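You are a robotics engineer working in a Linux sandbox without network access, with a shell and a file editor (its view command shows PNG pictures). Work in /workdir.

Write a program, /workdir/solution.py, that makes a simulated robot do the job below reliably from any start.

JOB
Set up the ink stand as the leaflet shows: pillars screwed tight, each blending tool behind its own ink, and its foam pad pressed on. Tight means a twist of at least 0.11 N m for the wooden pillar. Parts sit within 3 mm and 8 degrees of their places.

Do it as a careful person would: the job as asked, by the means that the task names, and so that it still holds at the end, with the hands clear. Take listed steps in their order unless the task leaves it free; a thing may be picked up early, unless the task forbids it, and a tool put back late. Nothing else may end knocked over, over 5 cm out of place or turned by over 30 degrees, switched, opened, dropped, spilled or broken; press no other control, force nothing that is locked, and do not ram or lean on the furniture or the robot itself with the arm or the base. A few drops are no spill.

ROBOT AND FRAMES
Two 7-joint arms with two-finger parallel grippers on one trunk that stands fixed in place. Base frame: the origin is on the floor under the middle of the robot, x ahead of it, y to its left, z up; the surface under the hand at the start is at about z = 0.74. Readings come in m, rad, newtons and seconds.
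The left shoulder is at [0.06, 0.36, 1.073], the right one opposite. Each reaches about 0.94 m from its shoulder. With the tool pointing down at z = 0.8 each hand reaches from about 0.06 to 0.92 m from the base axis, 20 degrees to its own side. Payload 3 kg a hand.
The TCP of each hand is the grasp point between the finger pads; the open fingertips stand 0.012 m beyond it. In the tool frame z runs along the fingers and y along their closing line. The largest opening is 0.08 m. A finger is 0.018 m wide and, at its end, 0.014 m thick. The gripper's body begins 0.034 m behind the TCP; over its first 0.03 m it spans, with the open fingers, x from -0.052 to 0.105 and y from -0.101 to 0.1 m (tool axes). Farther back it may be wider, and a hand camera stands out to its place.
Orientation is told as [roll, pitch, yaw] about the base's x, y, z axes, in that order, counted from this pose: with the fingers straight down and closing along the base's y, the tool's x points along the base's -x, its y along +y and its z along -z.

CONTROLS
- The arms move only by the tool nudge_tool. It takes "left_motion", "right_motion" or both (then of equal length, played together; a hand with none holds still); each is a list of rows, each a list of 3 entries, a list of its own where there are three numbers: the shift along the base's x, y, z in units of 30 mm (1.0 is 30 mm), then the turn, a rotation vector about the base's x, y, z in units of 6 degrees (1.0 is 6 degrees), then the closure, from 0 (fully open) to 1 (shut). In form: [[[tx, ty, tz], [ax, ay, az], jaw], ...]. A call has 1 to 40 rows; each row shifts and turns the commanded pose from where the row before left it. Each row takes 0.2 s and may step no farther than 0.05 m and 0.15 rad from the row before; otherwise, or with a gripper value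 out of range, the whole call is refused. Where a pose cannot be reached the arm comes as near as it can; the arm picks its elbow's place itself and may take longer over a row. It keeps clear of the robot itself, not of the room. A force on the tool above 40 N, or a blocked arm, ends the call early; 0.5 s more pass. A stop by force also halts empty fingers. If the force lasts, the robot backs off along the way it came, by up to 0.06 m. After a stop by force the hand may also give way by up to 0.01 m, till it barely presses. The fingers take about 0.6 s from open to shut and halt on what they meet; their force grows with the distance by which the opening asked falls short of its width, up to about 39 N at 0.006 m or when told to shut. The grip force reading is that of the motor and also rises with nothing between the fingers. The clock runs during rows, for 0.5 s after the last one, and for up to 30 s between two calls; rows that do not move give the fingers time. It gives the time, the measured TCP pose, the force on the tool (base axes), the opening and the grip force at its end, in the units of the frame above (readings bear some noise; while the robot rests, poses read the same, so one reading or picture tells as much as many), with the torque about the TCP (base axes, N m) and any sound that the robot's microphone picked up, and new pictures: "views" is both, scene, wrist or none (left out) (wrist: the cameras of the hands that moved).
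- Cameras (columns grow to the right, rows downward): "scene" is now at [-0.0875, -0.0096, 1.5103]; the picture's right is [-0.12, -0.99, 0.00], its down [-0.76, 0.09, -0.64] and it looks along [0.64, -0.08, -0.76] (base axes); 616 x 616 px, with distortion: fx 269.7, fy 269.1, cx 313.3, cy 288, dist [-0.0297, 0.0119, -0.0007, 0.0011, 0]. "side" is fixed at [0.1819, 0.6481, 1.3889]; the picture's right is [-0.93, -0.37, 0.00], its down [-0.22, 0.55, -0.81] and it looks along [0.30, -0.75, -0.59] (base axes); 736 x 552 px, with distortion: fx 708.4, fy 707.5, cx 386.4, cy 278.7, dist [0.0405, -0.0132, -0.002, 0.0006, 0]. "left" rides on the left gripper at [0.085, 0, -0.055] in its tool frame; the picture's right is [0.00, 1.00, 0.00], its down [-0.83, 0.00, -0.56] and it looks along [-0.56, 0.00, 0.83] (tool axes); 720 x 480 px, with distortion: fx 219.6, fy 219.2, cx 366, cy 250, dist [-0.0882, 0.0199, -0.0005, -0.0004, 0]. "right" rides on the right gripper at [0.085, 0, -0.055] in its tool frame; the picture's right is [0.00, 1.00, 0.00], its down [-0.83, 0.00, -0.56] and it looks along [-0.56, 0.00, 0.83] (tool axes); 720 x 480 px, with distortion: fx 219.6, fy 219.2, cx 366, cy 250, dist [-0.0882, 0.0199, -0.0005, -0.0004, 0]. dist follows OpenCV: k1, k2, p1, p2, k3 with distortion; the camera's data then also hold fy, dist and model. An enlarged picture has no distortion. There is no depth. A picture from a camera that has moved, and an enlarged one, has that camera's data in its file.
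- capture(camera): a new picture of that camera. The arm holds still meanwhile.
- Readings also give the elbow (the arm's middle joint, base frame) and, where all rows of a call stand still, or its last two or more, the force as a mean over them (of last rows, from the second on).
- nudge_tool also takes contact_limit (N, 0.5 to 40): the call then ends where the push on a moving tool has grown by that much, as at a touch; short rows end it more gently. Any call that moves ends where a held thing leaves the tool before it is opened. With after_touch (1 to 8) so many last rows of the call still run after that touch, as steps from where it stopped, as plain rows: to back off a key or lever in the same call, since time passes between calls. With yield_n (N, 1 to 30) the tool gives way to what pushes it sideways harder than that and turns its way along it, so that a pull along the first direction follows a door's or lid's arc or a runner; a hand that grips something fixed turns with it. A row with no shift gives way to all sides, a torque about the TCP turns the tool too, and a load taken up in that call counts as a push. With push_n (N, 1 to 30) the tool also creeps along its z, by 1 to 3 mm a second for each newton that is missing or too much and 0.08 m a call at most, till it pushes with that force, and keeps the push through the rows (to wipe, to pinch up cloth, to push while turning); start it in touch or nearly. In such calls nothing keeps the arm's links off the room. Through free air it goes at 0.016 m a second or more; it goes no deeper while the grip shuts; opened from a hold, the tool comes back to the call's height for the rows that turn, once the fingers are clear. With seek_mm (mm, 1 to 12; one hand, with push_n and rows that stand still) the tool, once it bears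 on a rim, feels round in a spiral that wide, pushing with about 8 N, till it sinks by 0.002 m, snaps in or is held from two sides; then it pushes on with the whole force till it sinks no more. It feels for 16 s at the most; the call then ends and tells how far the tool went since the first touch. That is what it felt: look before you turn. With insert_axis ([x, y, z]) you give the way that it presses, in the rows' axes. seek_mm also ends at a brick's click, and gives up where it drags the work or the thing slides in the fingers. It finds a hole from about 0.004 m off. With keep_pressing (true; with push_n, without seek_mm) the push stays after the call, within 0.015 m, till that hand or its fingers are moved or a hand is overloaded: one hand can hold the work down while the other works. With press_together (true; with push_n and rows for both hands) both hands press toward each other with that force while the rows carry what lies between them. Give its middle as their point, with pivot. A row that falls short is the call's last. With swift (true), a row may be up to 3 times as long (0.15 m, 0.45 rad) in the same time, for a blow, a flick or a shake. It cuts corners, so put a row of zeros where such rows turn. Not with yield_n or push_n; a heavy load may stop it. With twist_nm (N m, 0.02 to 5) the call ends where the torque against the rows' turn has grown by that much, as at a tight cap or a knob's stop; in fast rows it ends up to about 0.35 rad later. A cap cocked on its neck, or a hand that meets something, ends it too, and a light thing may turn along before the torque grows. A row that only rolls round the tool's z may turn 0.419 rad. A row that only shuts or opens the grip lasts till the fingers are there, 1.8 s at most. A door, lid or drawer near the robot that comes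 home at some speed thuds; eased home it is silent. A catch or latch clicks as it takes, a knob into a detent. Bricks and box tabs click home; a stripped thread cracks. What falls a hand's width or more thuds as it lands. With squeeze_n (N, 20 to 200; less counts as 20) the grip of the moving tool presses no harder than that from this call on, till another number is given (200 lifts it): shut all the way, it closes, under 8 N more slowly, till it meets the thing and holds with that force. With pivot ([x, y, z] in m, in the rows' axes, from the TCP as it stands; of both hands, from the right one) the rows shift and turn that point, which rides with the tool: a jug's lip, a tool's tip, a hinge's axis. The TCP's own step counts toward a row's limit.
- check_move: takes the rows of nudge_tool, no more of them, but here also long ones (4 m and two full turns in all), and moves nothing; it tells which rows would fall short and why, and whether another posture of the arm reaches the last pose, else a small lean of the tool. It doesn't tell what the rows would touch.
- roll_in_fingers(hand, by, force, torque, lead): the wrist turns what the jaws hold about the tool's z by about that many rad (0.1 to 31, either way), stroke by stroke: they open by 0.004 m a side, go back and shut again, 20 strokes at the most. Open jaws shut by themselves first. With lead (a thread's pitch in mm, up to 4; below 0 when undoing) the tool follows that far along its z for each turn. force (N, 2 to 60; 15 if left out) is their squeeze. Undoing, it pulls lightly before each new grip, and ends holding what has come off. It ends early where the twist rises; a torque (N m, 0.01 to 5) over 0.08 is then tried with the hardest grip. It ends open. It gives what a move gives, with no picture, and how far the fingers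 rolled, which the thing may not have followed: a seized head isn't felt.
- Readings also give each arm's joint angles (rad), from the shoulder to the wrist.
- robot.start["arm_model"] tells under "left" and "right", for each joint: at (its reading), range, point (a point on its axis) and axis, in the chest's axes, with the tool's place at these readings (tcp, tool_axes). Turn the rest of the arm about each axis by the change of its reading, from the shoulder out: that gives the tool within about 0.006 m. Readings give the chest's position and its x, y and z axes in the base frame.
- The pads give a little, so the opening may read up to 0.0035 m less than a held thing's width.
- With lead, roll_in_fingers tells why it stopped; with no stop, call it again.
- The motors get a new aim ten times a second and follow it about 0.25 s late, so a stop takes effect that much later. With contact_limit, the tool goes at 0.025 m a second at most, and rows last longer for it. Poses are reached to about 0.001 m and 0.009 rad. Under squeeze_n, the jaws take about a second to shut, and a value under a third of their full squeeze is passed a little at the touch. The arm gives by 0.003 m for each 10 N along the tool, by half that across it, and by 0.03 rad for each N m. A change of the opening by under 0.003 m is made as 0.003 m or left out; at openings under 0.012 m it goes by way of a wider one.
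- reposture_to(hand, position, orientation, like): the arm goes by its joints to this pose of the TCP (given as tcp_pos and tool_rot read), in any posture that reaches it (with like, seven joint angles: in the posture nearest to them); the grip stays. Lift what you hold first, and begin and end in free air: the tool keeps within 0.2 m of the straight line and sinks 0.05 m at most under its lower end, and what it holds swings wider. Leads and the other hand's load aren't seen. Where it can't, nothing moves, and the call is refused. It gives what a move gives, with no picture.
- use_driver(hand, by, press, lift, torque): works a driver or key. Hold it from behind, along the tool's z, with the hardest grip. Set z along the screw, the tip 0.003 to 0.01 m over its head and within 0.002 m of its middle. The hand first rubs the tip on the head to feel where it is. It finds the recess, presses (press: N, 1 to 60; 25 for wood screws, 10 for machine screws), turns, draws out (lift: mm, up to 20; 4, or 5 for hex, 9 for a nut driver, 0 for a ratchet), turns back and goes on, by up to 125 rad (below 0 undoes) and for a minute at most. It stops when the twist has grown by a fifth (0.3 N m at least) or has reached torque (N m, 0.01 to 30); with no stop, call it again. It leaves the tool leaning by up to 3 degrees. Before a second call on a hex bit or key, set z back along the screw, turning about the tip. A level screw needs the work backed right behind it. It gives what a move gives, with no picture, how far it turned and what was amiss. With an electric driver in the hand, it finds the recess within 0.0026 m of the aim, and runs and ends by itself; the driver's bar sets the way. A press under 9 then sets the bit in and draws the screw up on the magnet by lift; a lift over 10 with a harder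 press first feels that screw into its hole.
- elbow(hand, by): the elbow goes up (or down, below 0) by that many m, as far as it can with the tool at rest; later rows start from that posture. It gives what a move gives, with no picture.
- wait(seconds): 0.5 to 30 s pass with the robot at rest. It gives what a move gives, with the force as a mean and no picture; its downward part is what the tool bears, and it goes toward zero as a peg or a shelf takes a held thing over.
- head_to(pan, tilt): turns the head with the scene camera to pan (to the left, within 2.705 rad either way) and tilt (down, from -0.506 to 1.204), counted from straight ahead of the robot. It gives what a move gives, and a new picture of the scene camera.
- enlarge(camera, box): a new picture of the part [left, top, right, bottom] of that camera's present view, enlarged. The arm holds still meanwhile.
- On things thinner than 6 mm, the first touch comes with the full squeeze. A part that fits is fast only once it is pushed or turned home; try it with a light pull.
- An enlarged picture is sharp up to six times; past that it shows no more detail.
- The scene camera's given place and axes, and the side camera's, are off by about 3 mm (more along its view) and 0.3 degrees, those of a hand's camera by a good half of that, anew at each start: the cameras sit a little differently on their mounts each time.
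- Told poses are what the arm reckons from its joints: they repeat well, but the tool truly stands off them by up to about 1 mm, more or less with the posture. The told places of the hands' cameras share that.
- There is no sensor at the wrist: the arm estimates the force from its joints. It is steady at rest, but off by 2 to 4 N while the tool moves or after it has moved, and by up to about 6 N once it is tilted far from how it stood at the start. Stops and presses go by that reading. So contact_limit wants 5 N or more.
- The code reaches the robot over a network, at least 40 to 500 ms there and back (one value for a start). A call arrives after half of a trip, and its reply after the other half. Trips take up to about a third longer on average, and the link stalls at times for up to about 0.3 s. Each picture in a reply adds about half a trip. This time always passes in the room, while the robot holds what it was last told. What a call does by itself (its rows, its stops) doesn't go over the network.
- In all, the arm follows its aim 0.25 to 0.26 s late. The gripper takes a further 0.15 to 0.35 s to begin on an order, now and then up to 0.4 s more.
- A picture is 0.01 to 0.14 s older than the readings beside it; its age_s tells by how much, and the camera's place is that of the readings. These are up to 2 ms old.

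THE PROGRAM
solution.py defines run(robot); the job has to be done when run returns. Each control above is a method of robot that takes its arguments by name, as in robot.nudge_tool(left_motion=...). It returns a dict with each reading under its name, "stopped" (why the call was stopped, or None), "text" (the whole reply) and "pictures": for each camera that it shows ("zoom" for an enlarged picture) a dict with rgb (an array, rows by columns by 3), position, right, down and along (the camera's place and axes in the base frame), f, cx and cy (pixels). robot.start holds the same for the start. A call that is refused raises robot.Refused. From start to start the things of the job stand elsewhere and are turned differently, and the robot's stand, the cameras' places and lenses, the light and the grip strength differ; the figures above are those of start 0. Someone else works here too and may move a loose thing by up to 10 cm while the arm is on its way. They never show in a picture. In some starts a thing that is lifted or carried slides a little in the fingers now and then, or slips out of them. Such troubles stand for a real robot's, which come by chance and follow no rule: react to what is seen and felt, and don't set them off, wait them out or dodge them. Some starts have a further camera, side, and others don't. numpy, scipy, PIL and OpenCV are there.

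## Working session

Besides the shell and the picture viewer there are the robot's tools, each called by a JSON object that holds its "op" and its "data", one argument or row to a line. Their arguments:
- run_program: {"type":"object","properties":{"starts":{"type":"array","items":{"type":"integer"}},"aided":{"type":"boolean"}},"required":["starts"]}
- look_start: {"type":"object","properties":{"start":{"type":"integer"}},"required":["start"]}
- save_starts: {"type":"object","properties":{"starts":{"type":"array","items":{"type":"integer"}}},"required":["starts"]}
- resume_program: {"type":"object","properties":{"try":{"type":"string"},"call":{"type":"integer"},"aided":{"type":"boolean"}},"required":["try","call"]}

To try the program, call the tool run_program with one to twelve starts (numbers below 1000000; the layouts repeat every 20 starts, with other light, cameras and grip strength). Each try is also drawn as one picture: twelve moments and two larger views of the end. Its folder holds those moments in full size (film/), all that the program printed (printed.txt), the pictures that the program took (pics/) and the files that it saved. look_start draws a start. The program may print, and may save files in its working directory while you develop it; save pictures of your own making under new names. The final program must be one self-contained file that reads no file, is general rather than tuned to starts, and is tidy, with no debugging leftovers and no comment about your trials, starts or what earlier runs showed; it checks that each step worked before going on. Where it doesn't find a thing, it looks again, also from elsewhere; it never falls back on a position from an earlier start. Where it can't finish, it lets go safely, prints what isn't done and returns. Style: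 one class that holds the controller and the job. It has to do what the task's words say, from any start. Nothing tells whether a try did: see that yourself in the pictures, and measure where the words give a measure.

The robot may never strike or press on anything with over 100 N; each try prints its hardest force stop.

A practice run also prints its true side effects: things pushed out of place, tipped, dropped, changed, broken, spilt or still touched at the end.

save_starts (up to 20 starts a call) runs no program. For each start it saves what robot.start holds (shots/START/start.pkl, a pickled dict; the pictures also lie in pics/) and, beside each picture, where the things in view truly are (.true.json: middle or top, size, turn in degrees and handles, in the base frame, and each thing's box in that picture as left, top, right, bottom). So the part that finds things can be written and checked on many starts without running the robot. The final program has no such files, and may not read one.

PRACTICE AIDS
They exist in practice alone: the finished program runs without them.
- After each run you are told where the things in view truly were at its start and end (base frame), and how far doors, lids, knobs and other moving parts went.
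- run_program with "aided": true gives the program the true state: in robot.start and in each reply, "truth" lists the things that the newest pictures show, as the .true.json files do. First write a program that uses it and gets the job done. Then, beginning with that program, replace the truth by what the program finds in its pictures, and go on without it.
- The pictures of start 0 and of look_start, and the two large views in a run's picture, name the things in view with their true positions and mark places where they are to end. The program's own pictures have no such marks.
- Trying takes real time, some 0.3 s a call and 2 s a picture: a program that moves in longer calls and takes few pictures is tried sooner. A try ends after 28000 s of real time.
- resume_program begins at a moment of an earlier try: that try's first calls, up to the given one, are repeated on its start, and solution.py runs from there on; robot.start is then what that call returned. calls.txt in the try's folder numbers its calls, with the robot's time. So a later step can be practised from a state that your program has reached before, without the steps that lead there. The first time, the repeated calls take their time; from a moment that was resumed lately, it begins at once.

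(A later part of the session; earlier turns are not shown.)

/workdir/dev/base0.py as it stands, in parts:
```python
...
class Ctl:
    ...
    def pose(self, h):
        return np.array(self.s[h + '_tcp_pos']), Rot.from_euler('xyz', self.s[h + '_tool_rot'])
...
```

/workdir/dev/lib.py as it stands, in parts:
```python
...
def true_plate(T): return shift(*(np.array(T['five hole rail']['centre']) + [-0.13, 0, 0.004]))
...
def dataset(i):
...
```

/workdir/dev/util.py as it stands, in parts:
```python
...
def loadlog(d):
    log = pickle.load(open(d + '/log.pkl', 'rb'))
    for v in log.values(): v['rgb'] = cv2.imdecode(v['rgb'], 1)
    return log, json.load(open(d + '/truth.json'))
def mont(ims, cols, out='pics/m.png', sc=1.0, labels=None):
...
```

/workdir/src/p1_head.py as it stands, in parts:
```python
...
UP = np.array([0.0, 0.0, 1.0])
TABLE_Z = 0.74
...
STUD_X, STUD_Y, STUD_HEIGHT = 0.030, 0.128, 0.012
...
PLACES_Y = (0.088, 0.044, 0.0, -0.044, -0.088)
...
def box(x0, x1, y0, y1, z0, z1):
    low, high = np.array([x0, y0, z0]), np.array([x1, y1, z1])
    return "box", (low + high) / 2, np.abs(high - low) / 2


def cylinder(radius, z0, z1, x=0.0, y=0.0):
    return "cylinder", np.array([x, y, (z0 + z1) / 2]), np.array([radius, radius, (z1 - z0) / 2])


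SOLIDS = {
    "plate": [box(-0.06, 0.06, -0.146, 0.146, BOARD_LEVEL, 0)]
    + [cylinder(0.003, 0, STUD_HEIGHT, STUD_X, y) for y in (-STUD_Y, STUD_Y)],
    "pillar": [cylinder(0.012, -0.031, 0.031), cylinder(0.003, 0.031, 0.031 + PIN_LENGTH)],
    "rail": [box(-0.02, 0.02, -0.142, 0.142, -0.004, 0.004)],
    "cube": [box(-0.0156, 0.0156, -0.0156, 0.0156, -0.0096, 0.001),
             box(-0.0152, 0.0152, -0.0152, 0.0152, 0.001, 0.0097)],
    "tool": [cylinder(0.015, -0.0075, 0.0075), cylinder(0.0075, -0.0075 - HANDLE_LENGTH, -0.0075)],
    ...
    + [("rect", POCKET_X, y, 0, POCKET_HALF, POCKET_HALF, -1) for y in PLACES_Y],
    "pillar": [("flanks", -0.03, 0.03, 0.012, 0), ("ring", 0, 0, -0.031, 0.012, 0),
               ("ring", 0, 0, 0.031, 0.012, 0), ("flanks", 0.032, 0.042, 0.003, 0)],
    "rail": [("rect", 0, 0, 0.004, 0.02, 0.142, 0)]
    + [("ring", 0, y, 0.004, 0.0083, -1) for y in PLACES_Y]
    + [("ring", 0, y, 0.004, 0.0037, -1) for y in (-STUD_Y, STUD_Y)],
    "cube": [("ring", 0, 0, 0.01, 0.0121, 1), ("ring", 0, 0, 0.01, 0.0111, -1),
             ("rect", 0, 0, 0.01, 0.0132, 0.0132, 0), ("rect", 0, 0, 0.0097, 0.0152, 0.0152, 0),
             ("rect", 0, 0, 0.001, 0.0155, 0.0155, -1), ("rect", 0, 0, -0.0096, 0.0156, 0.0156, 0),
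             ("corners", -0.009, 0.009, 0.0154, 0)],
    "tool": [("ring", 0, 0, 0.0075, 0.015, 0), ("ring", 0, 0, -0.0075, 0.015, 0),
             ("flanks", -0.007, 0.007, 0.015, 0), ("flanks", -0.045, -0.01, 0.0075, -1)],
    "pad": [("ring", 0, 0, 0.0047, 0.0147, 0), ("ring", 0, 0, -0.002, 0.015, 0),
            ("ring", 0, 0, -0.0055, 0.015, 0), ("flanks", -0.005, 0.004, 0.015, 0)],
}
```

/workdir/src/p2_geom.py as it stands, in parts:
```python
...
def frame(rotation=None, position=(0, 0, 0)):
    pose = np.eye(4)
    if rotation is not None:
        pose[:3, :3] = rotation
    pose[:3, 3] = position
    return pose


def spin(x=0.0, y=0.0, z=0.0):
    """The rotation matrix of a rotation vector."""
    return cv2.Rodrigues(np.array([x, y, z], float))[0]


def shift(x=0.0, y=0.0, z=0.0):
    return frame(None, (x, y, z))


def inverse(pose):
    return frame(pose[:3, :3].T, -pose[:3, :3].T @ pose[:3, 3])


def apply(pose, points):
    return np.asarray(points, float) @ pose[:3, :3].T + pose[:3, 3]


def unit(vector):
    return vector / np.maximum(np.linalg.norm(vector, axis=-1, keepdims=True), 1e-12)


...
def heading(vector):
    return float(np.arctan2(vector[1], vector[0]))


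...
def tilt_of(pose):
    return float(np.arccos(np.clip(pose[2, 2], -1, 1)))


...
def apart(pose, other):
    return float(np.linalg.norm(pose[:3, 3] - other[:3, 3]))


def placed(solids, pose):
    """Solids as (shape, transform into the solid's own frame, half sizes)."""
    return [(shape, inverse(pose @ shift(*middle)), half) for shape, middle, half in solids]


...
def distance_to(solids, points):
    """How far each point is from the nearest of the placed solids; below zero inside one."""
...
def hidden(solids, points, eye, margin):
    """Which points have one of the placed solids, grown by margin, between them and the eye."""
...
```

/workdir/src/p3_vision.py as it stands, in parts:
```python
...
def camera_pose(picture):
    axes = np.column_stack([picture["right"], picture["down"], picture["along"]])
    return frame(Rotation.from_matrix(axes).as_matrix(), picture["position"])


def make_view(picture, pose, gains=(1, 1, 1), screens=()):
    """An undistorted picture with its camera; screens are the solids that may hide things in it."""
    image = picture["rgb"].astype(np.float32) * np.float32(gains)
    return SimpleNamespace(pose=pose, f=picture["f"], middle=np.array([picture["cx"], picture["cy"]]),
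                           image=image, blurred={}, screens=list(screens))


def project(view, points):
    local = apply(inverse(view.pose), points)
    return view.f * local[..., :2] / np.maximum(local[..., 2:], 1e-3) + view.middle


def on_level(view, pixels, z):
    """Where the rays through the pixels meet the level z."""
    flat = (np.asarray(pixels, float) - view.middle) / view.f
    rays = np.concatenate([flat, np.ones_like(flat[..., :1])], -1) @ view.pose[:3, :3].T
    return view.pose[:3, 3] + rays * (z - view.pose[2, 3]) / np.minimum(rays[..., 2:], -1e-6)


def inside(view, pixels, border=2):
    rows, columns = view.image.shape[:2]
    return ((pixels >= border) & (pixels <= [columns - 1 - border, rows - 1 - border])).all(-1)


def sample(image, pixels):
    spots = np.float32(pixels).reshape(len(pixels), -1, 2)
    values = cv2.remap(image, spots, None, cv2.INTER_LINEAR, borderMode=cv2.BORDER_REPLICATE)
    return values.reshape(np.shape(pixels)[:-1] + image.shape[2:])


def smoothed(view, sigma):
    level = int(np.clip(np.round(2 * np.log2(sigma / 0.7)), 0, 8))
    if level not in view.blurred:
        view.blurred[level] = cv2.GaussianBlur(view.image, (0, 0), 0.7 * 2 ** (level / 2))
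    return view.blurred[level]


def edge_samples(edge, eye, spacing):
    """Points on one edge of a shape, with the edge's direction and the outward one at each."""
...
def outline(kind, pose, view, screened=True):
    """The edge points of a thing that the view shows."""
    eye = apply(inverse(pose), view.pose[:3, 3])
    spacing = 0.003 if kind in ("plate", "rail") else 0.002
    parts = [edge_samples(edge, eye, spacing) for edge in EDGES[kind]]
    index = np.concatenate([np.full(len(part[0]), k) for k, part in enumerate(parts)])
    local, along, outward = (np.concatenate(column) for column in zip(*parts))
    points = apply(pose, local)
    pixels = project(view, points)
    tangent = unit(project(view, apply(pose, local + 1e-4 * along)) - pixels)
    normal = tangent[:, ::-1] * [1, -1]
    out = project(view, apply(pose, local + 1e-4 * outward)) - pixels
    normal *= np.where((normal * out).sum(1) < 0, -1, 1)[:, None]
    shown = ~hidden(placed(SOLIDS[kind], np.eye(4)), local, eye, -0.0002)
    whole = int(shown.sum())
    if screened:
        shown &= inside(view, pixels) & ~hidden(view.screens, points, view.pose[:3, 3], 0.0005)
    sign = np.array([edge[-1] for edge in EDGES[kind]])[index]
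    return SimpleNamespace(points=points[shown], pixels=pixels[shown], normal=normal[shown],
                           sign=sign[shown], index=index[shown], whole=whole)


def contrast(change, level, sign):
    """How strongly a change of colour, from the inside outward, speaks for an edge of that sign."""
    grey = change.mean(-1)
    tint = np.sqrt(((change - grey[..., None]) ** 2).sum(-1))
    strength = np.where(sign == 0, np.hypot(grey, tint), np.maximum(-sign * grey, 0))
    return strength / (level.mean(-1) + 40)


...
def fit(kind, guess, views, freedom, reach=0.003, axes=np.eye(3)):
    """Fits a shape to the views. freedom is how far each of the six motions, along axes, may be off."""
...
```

View /workdir/pics/m.png

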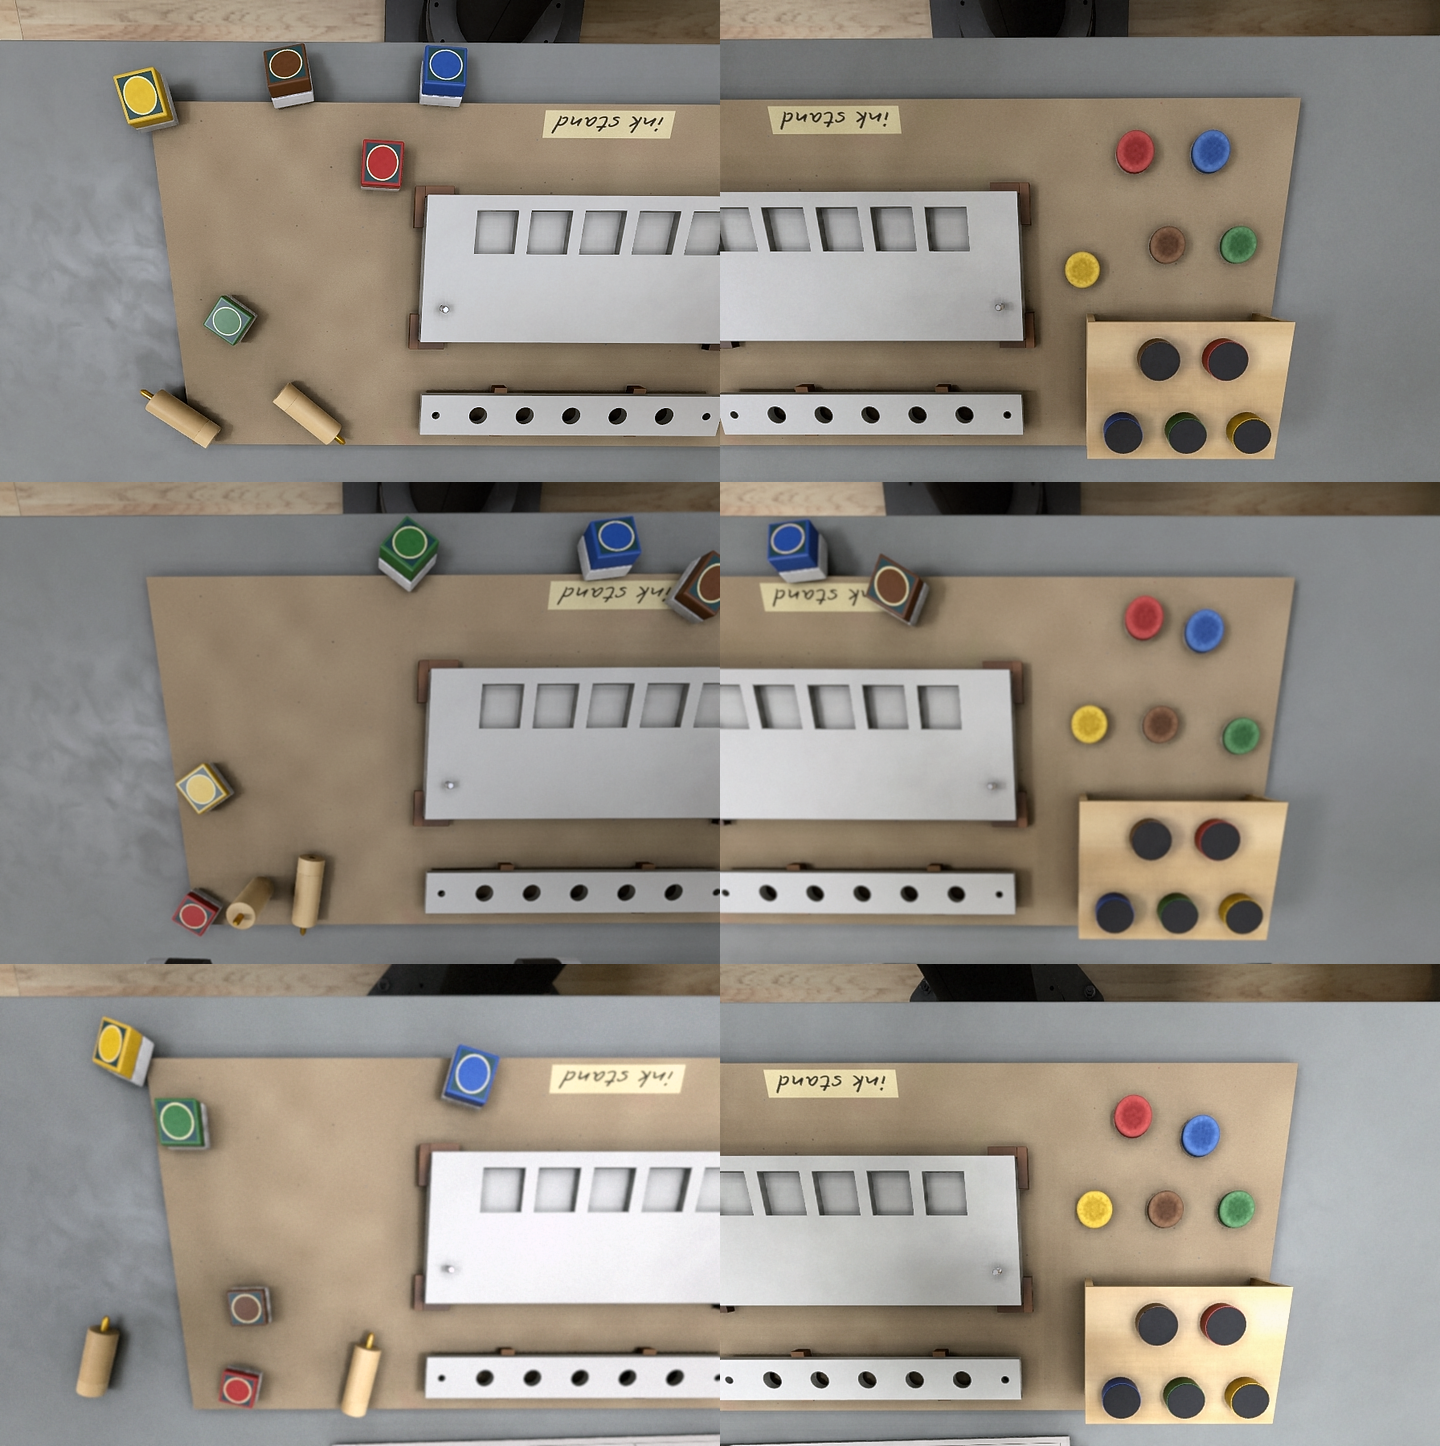

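View /workdir/pics/m2.png

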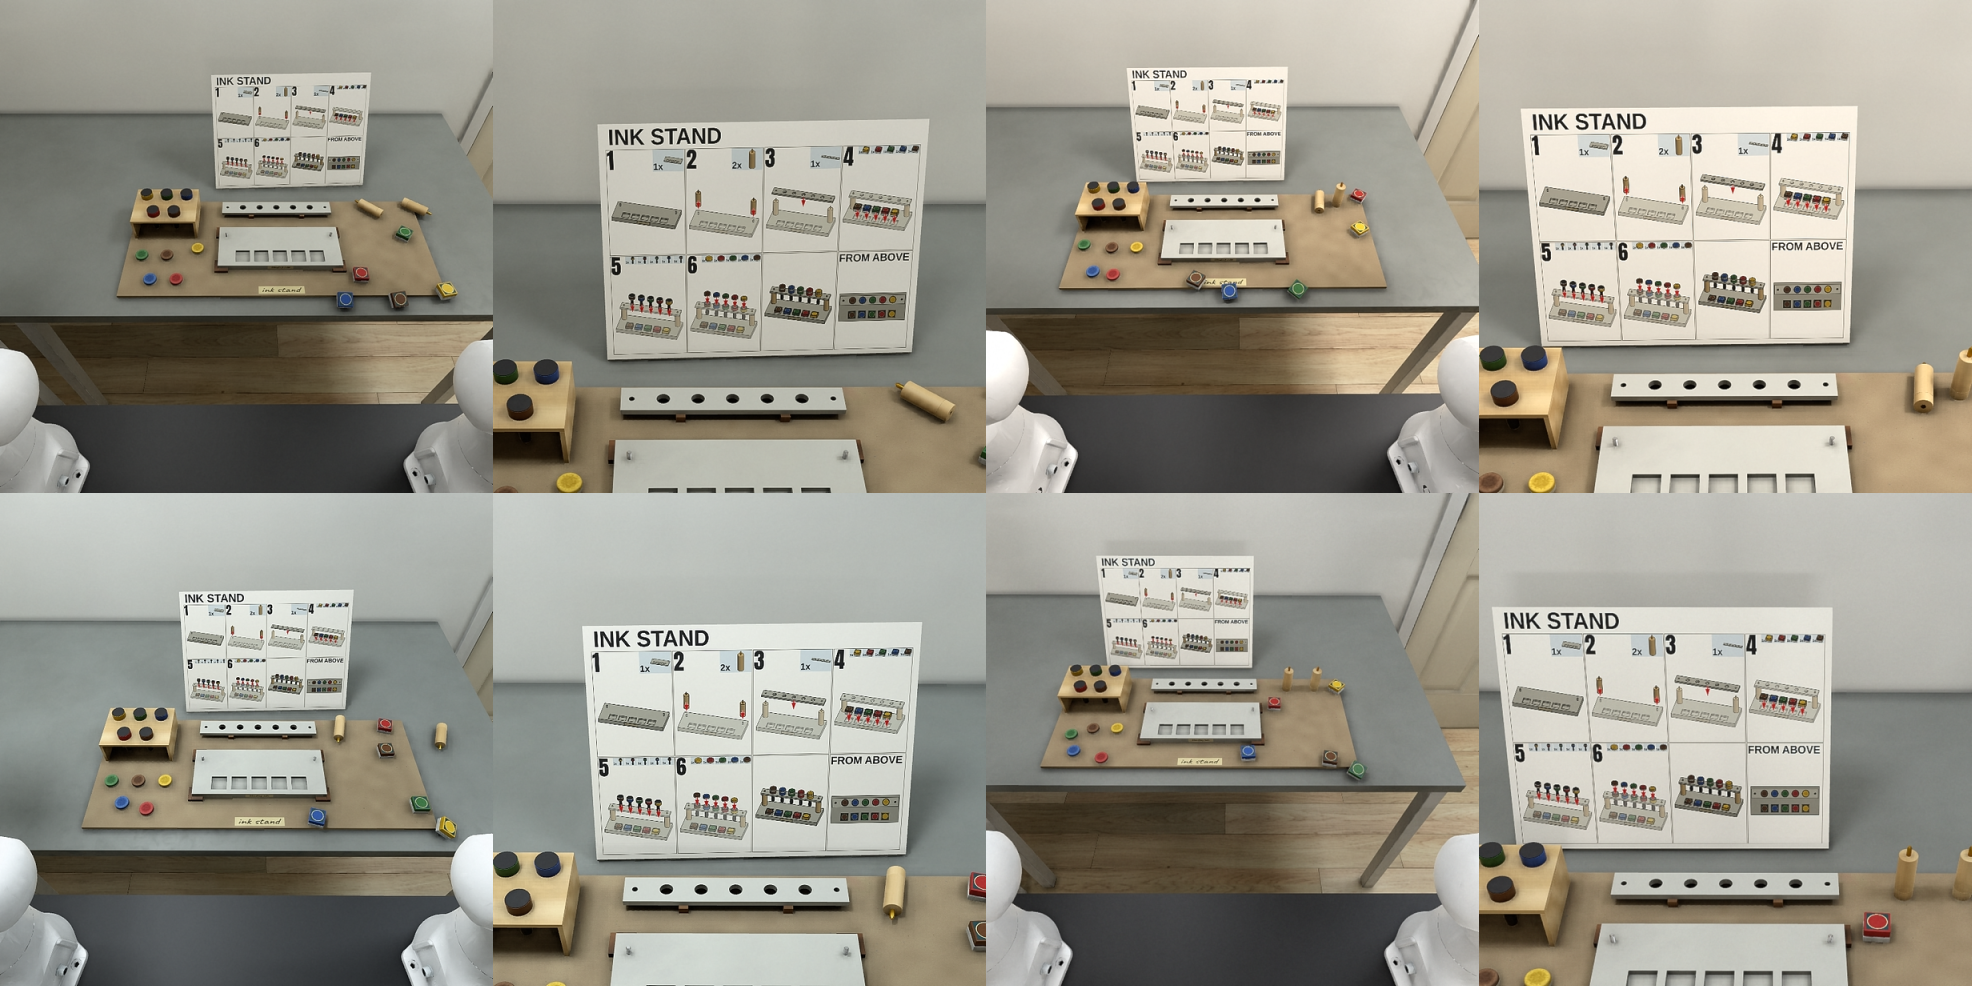

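```bash
cd /workdir && cat > /tmp/a.py <<'E'
import sys; sys.path.insert(0,'dev')
from lib import *
ims=[]
for i in (0,5):
    V,T,PL,log=dataset(i)
    for kind in ('cube','pad','tool'):
        k=[k for k in V if kind in k][0]
        ims.append(np.clip(V[k].image,0,255).astype(np.uint8)); print(k,T[k])
mont(ims,3,sc=0.8)
E
python /tmp/a.py; ls runs/005_start3/pics runs/004_start3/pics| grep png | tr '\n' ' '
```

```text
green ink cube {'name': 'green ink cube', 'centre': [0.567, -0.396, 0.76], 'size': [0.032, 0.032, 0.02], 'yaw': -127.0, 'tilt': 0, 'foot_top_z': [0.75, 0.77]}
green foam pad {'name': 'green foam pad', 'centre': [0.505, 0.25, 0.755], 'size': [0.03, 0.03, 0.011], 'yaw': -90.0, 'tilt': 0, 'foot_top_z': [0.75, 0.761]}
yellow blending tool {'name': 'yellow blending tool', 'centre': [0.65, 0.25, 0.793], 'size': [0.03, 0.03, 0.067], 'yaw': -90.0, 'tilt': 0, 'foot_top_z': [0.76, 0.827]}
brown ink cube {'name': 'brown ink cube', 'centre': [0.56, -0.423, 0.76], 'size': [0.032, 0.032, 0.02], 'yaw': -173.0, 'tilt': 0, 'foot_top_z': [0.75, 0.77]}
brown foam pad {'name': 'brown foam pad', 'centre': [0.555, 0.19, 0.755], 'size': [0.03, 0.03, 0.011], 'yaw': -90.0, 'tilt': 0, 'foot_top_z': [0.75, 0.761]}
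red blending tool {'name': 'red blending tool', 'centre': [0.64, 0.225, 0.793], 'size': [0.03, 0.03, 0.067], 'yaw': -90.0, 'tilt': 0, 'foot_top_z': [0.76, 0.827]}
000_left.png 000_right.png 000_scene.png 000_side.png 003_left.png 005_zoom.png 006_zoom.png 007_right.png 008_zoom.png 009_zoom.png 010_right.png 012_zoom.png 013_right.png 014_zoom.png 015_right.png 000_left.png 000_right.png 000_scene.png 000_side.png 002_left.png 032_right.png 033_zoom.png 037_zoom.png 039_zoom.png 042_zoom.png 045_zoom.png 048_zoom.png 051_zoom.png 054_zoom.png 055_right.png 
```

View /workdir/pics/m.png

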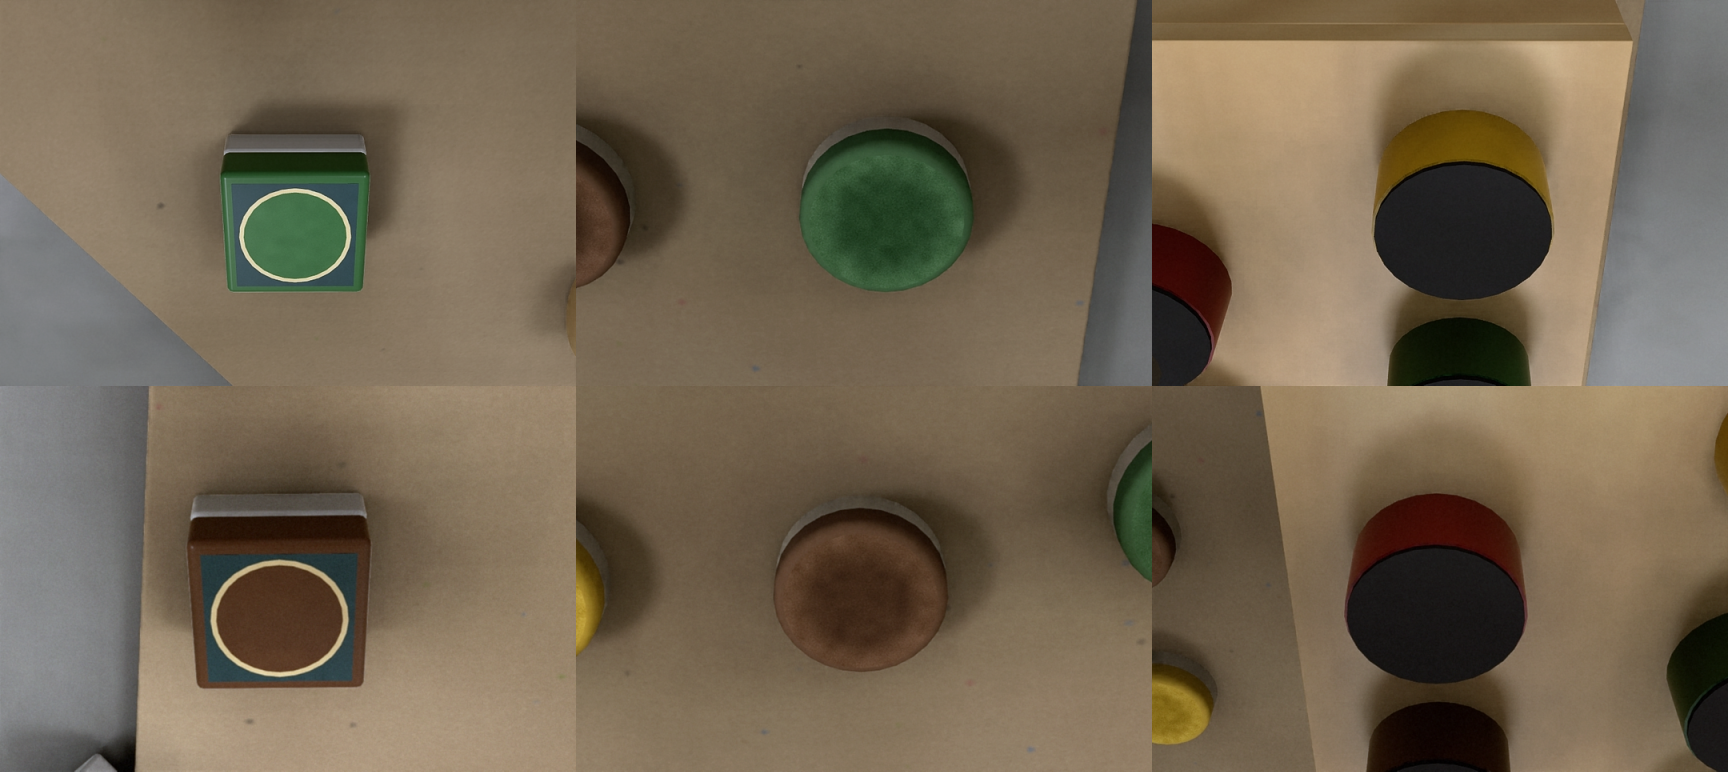

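```bash
cd /workdir && python - <<'E'
import re
s=open('src/p1_head.py').read()
a=s.index('    "rail": [("rect"')
s=s[:a]+'''    "rail": [("rect", 0, 0, 0.004, 0.02, 0.142, 0)]
    + [("ring", 0, y, 0.004, 0.008, -1) for y in PLACES_Y]
    + [("ring", 0, y, 0.004, 0.0033, -1) for y in (-STUD_Y, STUD_Y)],
    "cube": [("ring", 0, 0, 0.01, 0.0124, 1), ("ring", 0, 0, 0.01, 0.0113, -1),
             ("rect", 0, 0, 0.01, 0.0135, 0.0135, 0), ("rect", 0, 0, 0.0097, 0.0157, 0.0157, 0),
             ("rect", 0, 0, 0.001, 0.016, 0.016, -1), ("rect", 0, 0, -0.0097, 0.0158, 0.0158, 0),
             ("corners", -0.009, 0.009, 0.0157, 0)],
    "tool": [("ring", 0, 0, 0.0075, 0.0146, 0), ("ring", 0, 0, -0.0075, 0.015, 0),
             ("flanks", -0.007, 0.006, 0.015, 0), ("flanks", -0.045, -0.01, 0.0075, -1)],
    "pad": [("ring", 0, 0, 0.0047, 0.0147, 0), ("ring", 0, 0, -0.001, 0.015, 0),
            ("ring", 0, 0, -0.0055, 0.015, 0), ("flanks", -0.005, 0.004, 0.015, 0)],
}
'''
s=s.replace('''    "cube": [box(-0.0156, 0.0156, -0.0156, 0.0156, -0.0096, 0.001),
             box(-0.0152, 0.0152, -0.0152, 0.0152, 0.001, 0.0097)],''','''    "cube": [box(-0.0158, 0.0158, -0.0158, 0.0158, -0.0098, 0.0098)],''')
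open('src/p1_head.py','w').write(s)
E
cat > /tmp/a.py <<'E'
import sys; sys.path.insert(0,'dev')
from lib import *
from scipy.optimize import least_squares
# leaflet corners by hand from the montage (scale .8, tiles 493)
C={0:[(597,124),(929,118),(912,351),(608,360)],3:[(1521-1479,108),(1857-1479,106),(1850-1479,342),(1541-1479,346)],8:[(582-493+493,626-493),(921,622-493),(907,854-493),(597,859-493)],14:[(1493-1479,606-493),(1832-1479,607-493),(1829-1479,848-493),(1516-1479,848-493)]}
for i in (0,8): C[i]=[(x-493,y) for x,y in C[i]]
for i,c in C.items():
    V,T,PL,log=dataset(i); p=log['leaflet']; v=make_view(p,camera_pose(p)); c=np.array(c)/0.8
    def f(a):
        x,y,yaw,lean,w,h=a
        P=frame(spin(z=yaw)@spin(y=lean),(x,y,.742))
        return (project(v,apply(P,[(0,w/2,h),(0,-w/2,h),(0,-w/2,0),(0,w/2,0)]))-c).ravel()
    r=least_squares(f,[.7,0,0,.3,.4,.3]); print(i,r.x,np.abs(r.fun).max(),true_plate(T)[:3,3])
# board
V,T,PL,log=dataset(3)
print(on_level(V['over_right_0'],[(147,577-482),(188,910-482),(400,925-482)],.75)-PL['right'][:3,3])
print(on_level(V['over_left_0'],[(1294-720,577-482),(1270-720,780-482),(1000-720,925-482)],.75)-PL['left'][:3,3])
print('rack',on_level(V['over_left_0'],[(1080-720,801-482),(1288-720,802-482),(1262-720,939-482),(1079-720,938-482)],.812)-PL['left'][:3,3])
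print('brackets',on_level(V['over_left_0'],[(1022-720,661-482),(982-720,661-482),(1023-720,705-482),(1027-720,827-482)],.76)-PL['left'][:3,3])
print('table edge',on_level(V['over_left_0'],[(1022-720,516-482)],.74)-PL['left'][:3,3])
E
python /tmp/a.py
```

```text
0 [ 0.758  -0.1226  0.0394  0.5274  0.4196  0.3002] 0.4452546634395276 [ 0.525 -0.08   0.768]
3 [0.7817 0.0662 0.0171 0.5406 0.4282 0.3052] 0.48670907877766467 [0.525 0.02  0.768]
8 [ 0.6371 -0.0512  0.0259  0.5499  0.4241  0.3014] 0.7061897999925861 [ 0.425 -0.03   0.768]
14 [ 0.8132  0.1579 -0.0023  0.5463  0.428   0.3056] 0.504950310939364 [0.575 0.07  0.768]
[[-0.1283 -0.37   -0.0177]
 [ 0.1543 -0.3751 -0.0177]
 [ 0.1707 -0.1639 -0.0177]]
[[-0.1297  0.3687 -0.0177]
 [ 0.0259  0.3729 -0.0177]
 [ 0.1702  0.1235 -0.0177]]
rack [[0.0379 0.2025 0.0443]
 [0.0377 0.3579 0.0443]
 [0.1511 0.3546 0.0443]
 [0.1515 0.2026 0.0443]]
brackets [[-0.0675  0.1552 -0.0077]
 [-0.0674  0.1229 -0.0077]
 [-0.0346  0.1549 -0.0077]
 [ 0.0681  0.1551 -0.0077]]
table edge [[-0.1736  0.156  -0.0277]]
```

```bash
cd /workdir && python - <<'E'
s=open('src/p1_head.py').read()
s=s.replace('''    "pillar": [cylinder(0.012''','''    "leaflet": [box(-0.1485, 0.1485, -0.21, 0.21, -0.02, 0)],
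    "pillar": [cylinder(0.012''')
s=s.replace('''    "pillar": [("flanks"''','''    "leaflet": [("rect", 0, 0, 0, 0.1485, 0.21, 1)],
    "pillar": [("flanks"''')
s+='''
# Lines on the surfaces along which a thing shows each of its colours.
PAINTS = {
    "plate": {"white": [("rect", 0.025, 0, 0, 0.025, 0.11, 0)]},
    "leaflet": {"white": [("rect", 0, 0, 0, 0.14, 0.2, 0)]},
    "pillar": {"wood": [("ring", 0, 0, z, 0.012, 0) for z in (-0.02, 0, 0.02)] + [("ring", 0, 0, 0.031, 0.008, 0)],
               "brass": [("ring", 0, 0, z, 0.003, 0) for z in (0.036, 0.04)]},
    "rail": {"white": [("rect", 0, 0, 0.004, 0.014, 0.115, 0)]},
    "cube": {"ink": [("ring", 0, 0, 0.01, 0.007, 0), ("rect", 0, 0, 0.0055, 0.016, 0.016, 0)],
             "white": [("rect", 0, 0, -0.004, 0.016, 0.016, 0), ("ring", 0, 0, -0.01, 0.01, 0)]},
    "tool": {"ink": [("ring", 0, 0, z, 0.015, 0) for z in (-0.003, 0.001)],
             "black": [("ring", 0, 0, 0.0075, 0.009, 0), ("ring", 0, 0, -0.03, 0.0075, 0)]},
    "pad": {"ink": [("ring", 0, 0, 0.0055, 0.011, 0), ("ring", 0, 0, 0.002, 0.015, 0)],
            "grey": [("ring", 0, 0, -0.0055, 0.009, 0)]},
}
'''
open('src/p1_head.py','w').write(s)
E
cat > src/p4_find.py <<'E'


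# ---------------------------------------------------------------- finding things

def paint_samples(kind, paint, pose, views):
    """The colours that the views show where a thing has that paint."""
    lines = [edge_samples(line, UP, 0.003) for line in PAINTS[kind][paint]]
    local = np.concatenate([line[0] for line in lines])
    body, points, colours = placed(SOLIDS[kind], np.eye(4)), apply(pose, local), [np.zeros((0, 3))]
    for view in views:
        towards = unit(apply(inverse(pose), view.pose[:3, 3]) - local)
        facing = distance_to(body, local + 0.001 * towards) - distance_to(body, local) > 0.0003
        pixels = project(view, points)
        shown = facing & inside(view, pixels) & ~hidden(view.screens, points, view.pose[:3, 3], 0.001)
        shown &= ~hidden(placed(SOLIDS[kind], pose), points, view.pose[:3, 3], -0.0002)
        if shown.any():
            colours.append(sample(smoothed(view, 0.7), pixels[shown]))
    return np.concatenate(colours)


def shade(colours):
    """Hue in degrees, saturation and brightness of a set of colours."""
    typical = np.float32(np.median(colours, 0))
    return cv2.cvtColor(typical[None, None], cv2.COLOR_RGB2HSV)[0, 0]
E
cat > /tmp/a.py <<'E'
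import sys; sys.path.insert(0,'dev')
from lib import *
import collections
S=collections.defaultdict(list)
for i in range(20):
    V,T,PL,log=dataset(i)
    for k,v in V.items():
        if k.startswith('over') or k.startswith('cal'):
            c=paint_samples('plate','white',PL['left' if 'left' in k else 'right'],[v])
            if len(c)>5: S['plate',k[:4],'white'].append(shade(c))
        for n,t in T.items():
            kind=n.split()[-1]
            if kind=='rail' or t['tilt']>3 or k.startswith('cal') or k.startswith('pillars') or not (k.startswith('over') or k==n): continue
            P=frame(spin(z=np.radians(t['yaw'])),np.array(t['centre'])+[0,0,.0265*(kind=='tool')])
            P,q=fit(kind,P,[v],[.002,.002,.0003,.01,.01,.05])
            if q<.3: continue
            for paint in PAINTS[kind]:
                c=paint_samples(kind,paint,P,[v])
                if len(c)>=4: S[kind,n.split()[0] if paint=='ink' else '',paint].append(shade(c))
for k in sorted(S):
    a=np.array(S[k]); a[:,0]=(a[:,0]+60)%360-60
    print(k,len(a),'H',np.percentile(a[:,0],[0,5,50,95,100]).round(),'S',np.percentile(a[:,1],[0,5,50,95,100]).round(2),'V',np.percentile(a[:,2],[0,5,50,95,100]).round())
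E
python /tmp/a.py
```

```text
('cube', '', 'white') 126 H [-39.   6.  31.  62. 247.] S [0.   0.01 0.08 0.15 0.19] V [ 70.  77. 109. 139. 152.]
('cube', 'blue', 'ink') 38 H [217. 221. 222. 224. 231.] S [0.41 0.5  0.66 0.73 0.76] V [ 53.  94. 168. 201. 212.]
('cube', 'brown', 'ink') 45 H [ 2.  9. 21. 26. 32.] S [0.11 0.18 0.51 0.72 0.85] V [ 35.  53. 105. 141. 157.]
('cube', 'green', 'ink') 34 H [ 92. 122. 128. 137. 139.] S [0.18 0.21 0.42 0.51 0.55] V [ 60.  80. 120. 152. 173.]
('cube', 'red', 'ink') 45 H [-7. -5. -1.  0.  1.] S [0.38 0.42 0.64 0.72 0.74] V [117. 129. 180. 204. 213.]
('cube', 'yellow', 'ink') 43 H [43. 44. 47. 49. 54.] S [0.42 0.5  0.72 0.81 0.83] V [123. 155. 218. 245. 250.]
('pad', 'blue', 'ink') 47 H [219. 219. 220. 221. 221.] S [0.55 0.56 0.57 0.6  0.6 ] V [119. 124. 158. 183. 220.]
('pad', 'brown', 'ink') 49 H [22. 23. 24. 26. 27.] S [0.41 0.42 0.45 0.53 0.55] V [ 75.  86. 104. 128. 153.]
('pad', 'green', 'ink') 50 H [117. 118. 123. 128. 129.] S [0.32 0.32 0.34 0.38 0.4 ] V [ 77.  87. 119. 139. 172.]
('pad', 'red', 'ink') 48 H [-1. -1.  0.  1.  2.] S [0.57 0.57 0.6  0.63 0.65] V [115. 136. 158. 187. 215.]
('pad', 'yellow', 'ink') 46 H [45. 45. 46. 47. 48.] S [0.65 0.66 0.7  0.75 0.77] V [139. 160. 185. 219. 250.]
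('plate', 'cal_', 'white') 160 H [-59.  18. 167. 274. 294.] S [0.   0.   0.01 0.02 0.02] V [146. 159. 188. 225. 248.]
('plate', 'over', 'white') 80 H [-51. -13. 218. 294. 296.] S [0.   0.   0.01 0.02 0.03] V [142. 156. 192. 227. 248.]
('tool', '', 'black') 240 H [-60. -46. 232. 282. 298.] S [0.01 0.03 0.06 0.12 0.16] V [24. 30. 42. 61. 81.]
('tool', 'blue', 'ink') 45 H [227. 229. 234. 242. 246.] S [0.33 0.35 0.42 0.51 0.54] V [27. 27. 43. 60. 65.]
('tool', 'brown', 'ink') 26 H [24. 24. 27. 29. 30.] S [0.7  0.73 0.78 0.85 0.86] V [30. 30. 36. 45. 51.]
('tool', 'green', 'ink') 48 H [68. 70. 78. 88. 93.] S [0.56 0.56 0.67 0.78 0.79] V [21. 23. 36. 48. 56.]
('tool', 'red', 'ink') 27 H [ 8.  8. 10. 13. 14.] S [0.7  0.71 0.76 0.9  0.92] V [ 61.  64.  86.  99. 101.]
('tool', 'yellow', 'ink') 54 H [40. 40. 41. 42. 43.] S [0.85 0.85 0.9  0.93 0.95] V [ 66.  74.  97. 121. 129.]
```

```bash
cd /workdir && cat >> src/p1_head.py <<'E'

# The ranges of hue, saturation and brightness that a colour keeps in any light.
INKS = {"red": (-10, 13), "brown": (17, 31), "yellow": (39, 56), "green": (66, 150), "blue": (205, 250)}
SHADES = {"white": [(-60, 300), (0, 0.22), (60, 300)], "black": [(-60, 300), (0, 0.25), (0, 90)],
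          "grey": [(-60, 300), (0, 0.25), (60, 230)], "wood": [(28, 44), (0.25, 0.62), (80, 300)],
          "brass": [(33, 52), (0.55, 1), (50, 300)], "ink": [(-60, 300), (0.2, 1), (15, 300)]}
E
cat >> src/p4_find.py <<'E'


def outside(value, limits):
    return max(limits[0] - value, value - limits[1], 0)


def paint_match(kind, pose, views):
    """How well the colours at a pose suit that kind of thing, from 0 to 1, and the hue of its ink."""
    misfit, ink = [], None
    for paint in PAINTS[kind]:
        colours = paint_samples(kind, paint, pose, views)
        if len(colours) >= 4:
            seen = shade(colours)
            misfit.append(sum((outside(value, limits) / slack) ** 2
                              for value, limits, slack in zip(seen, SHADES[paint], (6, 0.12, 30))))
            ink = seen[0] if paint == "ink" else ink
    return (float(np.exp(-0.5 * sum(misfit))) if misfit else 0.0), ink


def edge_maps(view, spread):
    """For 16 directions, how clearly any edge and a bright-to-dark one show within spread pixels."""
    if spread not in view.maps:
        image = smoothed(view, 1.0)
        dx, dy = (cv2.Sobel(image, -1, *order, scale=0.35) for order in ((1, 0), (0, 1)))
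        disc = cv2.getStructuringElement(cv2.MORPH_ELLIPSE, (2 * spread + 1,) * 2)
        full = np.hypot(contrast(dx, image, 0), contrast(dy, image, 0)) + 1e-6
        maps = np.zeros((2, 16) + full.shape, np.uint8)
        for k in range(8):
            change = np.float32(np.cos(k * np.pi / 8)) * dx + np.float32(np.sin(k * np.pi / 8)) * dy
            strength = contrast(change, image, 0)
            clear = np.uint8(255 * np.clip((strength - 0.02) / 0.08, 0, 1) * np.minimum(strength / full, 1) ** 8)
            falls = change.sum(-1) < 0
            for slot, part in (((0, k), clear), ((1, k), clear * falls), ((1, k + 8), clear * ~falls)):
                maps[slot] = cv2.GaussianBlur(cv2.dilate(part, disc), (0, 0), 0.5 * spread)
            maps[0, k + 8] = maps[0, k]
        view.maps[spread] = maps
    return view.maps[spread]


def scan(kind, rotation, spots, view, spread):
    """How well the outline of a thing, turned that way, lies on edges at each of the nearby spots."""
    middle = spots.mean(0)
    shape = outline(kind, frame(rotation, middle), view, screened=False)
    some = np.linspace(0, len(shape.points) - 1, min(70, len(shape.points))).astype(int)
    normal = shape.normal[some] * np.where(shape.sign[some] < 0, -1, 1)[:, None]
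    direction = np.round(np.arctan2(normal[:, 1], normal[:, 0]) * 8 / np.pi).astype(int) % 16
    local = np.float32(apply(inverse(view.pose), shape.points[some]).T)[:, None] \
        + np.float32(((spots - middle) @ view.pose[:3, :3]).T)[:, :, None]
    pixels = local[:2] * np.float32(view.f) / np.maximum(local[2], 0.01) + np.float32(view.middle + 0.5)[:, None, None]
    column, row = (np.clip(p, 0, size - 1).astype(int) for p, size in zip(pixels, view.image.shape[1::-1]))
    within = (np.abs(column - pixels[0]) < 1) & (np.abs(row - pixels[1]) < 1)
    return (edge_maps(view, spread)[np.abs(shape.sign[some]), direction, row, column] * within).mean(1) / 255


def tiles(origin, x_range, y_range, step, count=24):
    """A grid of points on a level rectangle, cut into square tiles."""
    xs, ys = (np.arange(low, high + step, step) for low, high in (x_range, y_range))
    return [apply(origin, np.stack(np.meshgrid(x, y, [0]), -1).reshape(-1, 3))
            for x in np.array_split(xs, -(-len(xs) // count)) for y in np.array_split(ys, -(-len(ys) // count))]


def likely_poses(kind, trials, views, step, most):
    """The best places of a scan. trials are pairs of a rotation and a tile of spots."""
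    peaks = []
    for rotation, spots in trials:
        middle = spots.mean(0)
        showing = [view for view in views if inside(view, project(view, middle), 10)]
        for view in sorted(showing, key=lambda v: np.linalg.norm(v.pose[:3, 3] - middle))[:2]:
            spread = max(1, round(0.5 * step * view.f / (view.pose[2, 3] - TABLE_Z)))
            scores = scan(kind, rotation, spots, view, spread)
            while scores.max() > 0.3 and len(peaks) < 20000:
                peaks.append((scores.max(), frame(rotation, spots[scores.argmax()]), view))
                scores[np.linalg.norm(spots - peaks[-1][1][:3, 3], axis=1) < 8 * step] = 0
    chosen = []
    for score, pose, view in sorted(peaks, key=lambda peak: -peak[0])[:30 * most]:
        if len(chosen) < most and sum(apart(pose, other) < 8 * step for other, _ in chosen) < 3 \
                and paint_match(kind, pose, [view])[0] > 0.1:
            chosen.append((pose, view))
    return chosen


def find_large(kind, rotations, grid, view, freedom):
    """The pose of the plate or the leaflet in a wide view, and how well it fits."""
    trials = list(itertools.product(rotations, grid))
    fits = [fit(kind, pose, [view], freedom, 0.012) for pose, _ in likely_poses(kind, trials, [view], 0.01, 6)]
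    return max(fits, key=lambda result: result[1], default=(None, 0.0))
E
python - <<'E'
s=open('/workdir/src/p3_vision.py').read()
s=s.replace("blurred={}, screens","blurred={}, maps={}, screens")
s=s.replace('''    spacing = 0.003 if kind in ("plate", "rail") else 0.002''','''    spacing = {"leaflet": 0.01, "plate": 0.003, "rail": 0.003}.get(kind, 0.002)''')
open('/workdir/src/p3_vision.py','w').write(s)
s=open('/workdir/src/p4_find.py').read()
s=s.replace('''    return cv2.cvtColor(typical[None, None], cv2.COLOR_RGB2HSV)[0, 0]''','''    hue, saturation, brightness = cv2.cvtColor(typical[None, None], cv2.COLOR_RGB2HSV)[0, 0]
    return (hue + 60) % 360 - 60, saturation, brightness''')
open('/workdir/src/p4_find.py','w').write(s)
E
cat > /tmp/a.py <<'E'
import sys,time; sys.path.insert(0,'dev')
from lib import *
ims=[]
for i in range(20):
    log,T=loadlog(f'data/{i}'); t=time.time()
    p=log['table']; v=make_view(p,camera_pose(p))
    P,q=find_large('plate',[spin(z=a) for a in np.arange(-.6,.61,.075)],tiles(shift(z=.768),(.3,.85),(-.35,.35),.01,36),v,[.02,.02,.001,.002,.002,.1])
    t1=time.time()
    L,ql=find_large('leaflet',[P[:3,:3]@spin(z=a)@spin(y=-np.pi/3) for a in np.arange(-.4,.41,.05)],tiles(P@shift(z=.102),(.15,.5),(-.35,.35),.01,36),v,[.02,.02,.001,.002,.01,.1])
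    p=log['leaflet']; v2=make_view(p,camera_pose(p))
    L,ql2=fit('leaflet',L,[v2],[.02,.02,.001,.002,.01,.1])
    rel=inverse(P)@L
    print(i,(P[:3,3]-true_plate(T)[:3,3]).round(4),round(heading(P[:3,0]),3),round(q,2),'|',apply(rel,[(-.1485,.21,0),(-.1485,-.21,0)])[:,:2].ravel().round(3),round(tilt_of(L),3),round(ql,2),round(ql2,2),round(t1-t,1),round(time.time()-t1,1))
    g=np.stack(np.meshgrid(np.arange(-.09,-.21,-.0005),np.arange(-.04,-.12,-.0005)),-1)
    pts=np.dstack([g[...,1],g[...,0],0*g[...,0]])
    ims.append(sample(v2.image,project(v2,apply(L,pts))).astype(np.uint8))
mont(ims,5)
E
python /tmp/a.py
```

```text
0 [-0.0038  0.0032 -0.0002] -0.0 0.99 | [ 0.229  0.165  0.244 -0.255] 1.045 0.83 0.71 0.9 0.3
1 [ 0.0103 -0.0018  0.0011] 0.0 0.95 | [ 0.201  0.184  0.287 -0.227] 1.049 0.66 0.47 0.9 0.3
2 [0.0063 0.0104 0.0009] 0.004 0.96 | [ 0.211  0.265  0.224 -0.155] 1.046 0.82 0.8 0.9 0.3
3 [0.016  0.0042 0.0009] 0.005 0.93 | [ 0.251  0.246  0.256 -0.174] 1.048 0.8 0.76 0.9 0.3
4 [ 0.0068 -0.0003  0.001 ] -0.004 0.98 | [ 0.208  0.098  0.198 -0.321] 1.048 0.66 0.65 0.9 0.3
5 [ 0.0087 -0.0015  0.001 ] 0.003 0.97 | [ 0.226  0.203  0.218 -0.217] 1.048 0.64 0.44 1.0 0.3
6 [0.0063 0.0017 0.001 ] 0.001 0.96 | [ 0.224  0.186  0.213 -0.234] 1.05 0.64 0.44 0.9 0.3
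7 [0.0003 0.0041 0.0007] 0.003 0.98 | [ 0.247  0.246  0.221 -0.173] 1.049 0.66 0.47 0.9 0.3
8 [0.0003 0.0038 0.0007] -0.002 0.98 | [ 0.205  0.187  0.215 -0.233] 1.054 0.72 0.67 0.9 0.3
9 [ 0.0011 -0.0004  0.0011] 0.0 0.97 | [ 0.218  0.263  0.242 -0.156] 1.047 0.84 0.79 0.9 0.3
10 [-0.0023 -0.0013  0.0009] -0.0 0.98 | [ 0.233  0.292  0.215 -0.128] 1.045 0.87 0.83 0.9 0.3
11 [-0.0001  0.0093  0.0009] 0.001 0.98 | [ 0.268  0.165  0.206 -0.251] 1.05 0.69 0.5 0.9 0.3
12 [0.0003 0.0011 0.0009] -0.001 0.95 | [ 0.233  0.273  0.205 -0.146] 1.047 0.81 0.78 0.9 0.3
13 [-0.0019  0.0028  0.0008] -0.002 0.98 | [ 0.228  0.111  0.236 -0.309] 1.043 0.82 0.84 0.9 0.3
14 [0.0071 0.0096 0.001 ] -0.001 0.94 | [ 0.243  0.295  0.243 -0.125] 1.046 0.9 0.78 0.9 0.2
15 [0.0009 0.0038 0.0012] 0.005 0.96 | [ 0.214  0.227  0.212 -0.193] 1.048 0.61 0.51 0.9 0.2
16 [-0.0023 -0.0013 -0.0007] -0.002 0.99 | [ 0.224  0.188  0.257 -0.231] 1.045 0.82 0.71 0.8 0.2
17 [-0.0012  0.003   0.0008] -0.001 0.99 | [ 0.275  0.209  0.221 -0.208] 1.048 0.86 0.79 0.8 0.3
18 [-0.0043 -0.0019  0.0009] -0.002 0.99 | [ 0.203  0.181  0.263 -0.235] 1.049 0.74 0.57 0.9 0.3
19 [0.0015 0.0023 0.0011] 0.0 0.93 | [ 0.251  0.203  0.268 -0.217] 1.044 0.84 0.8 0.9 0.3
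```

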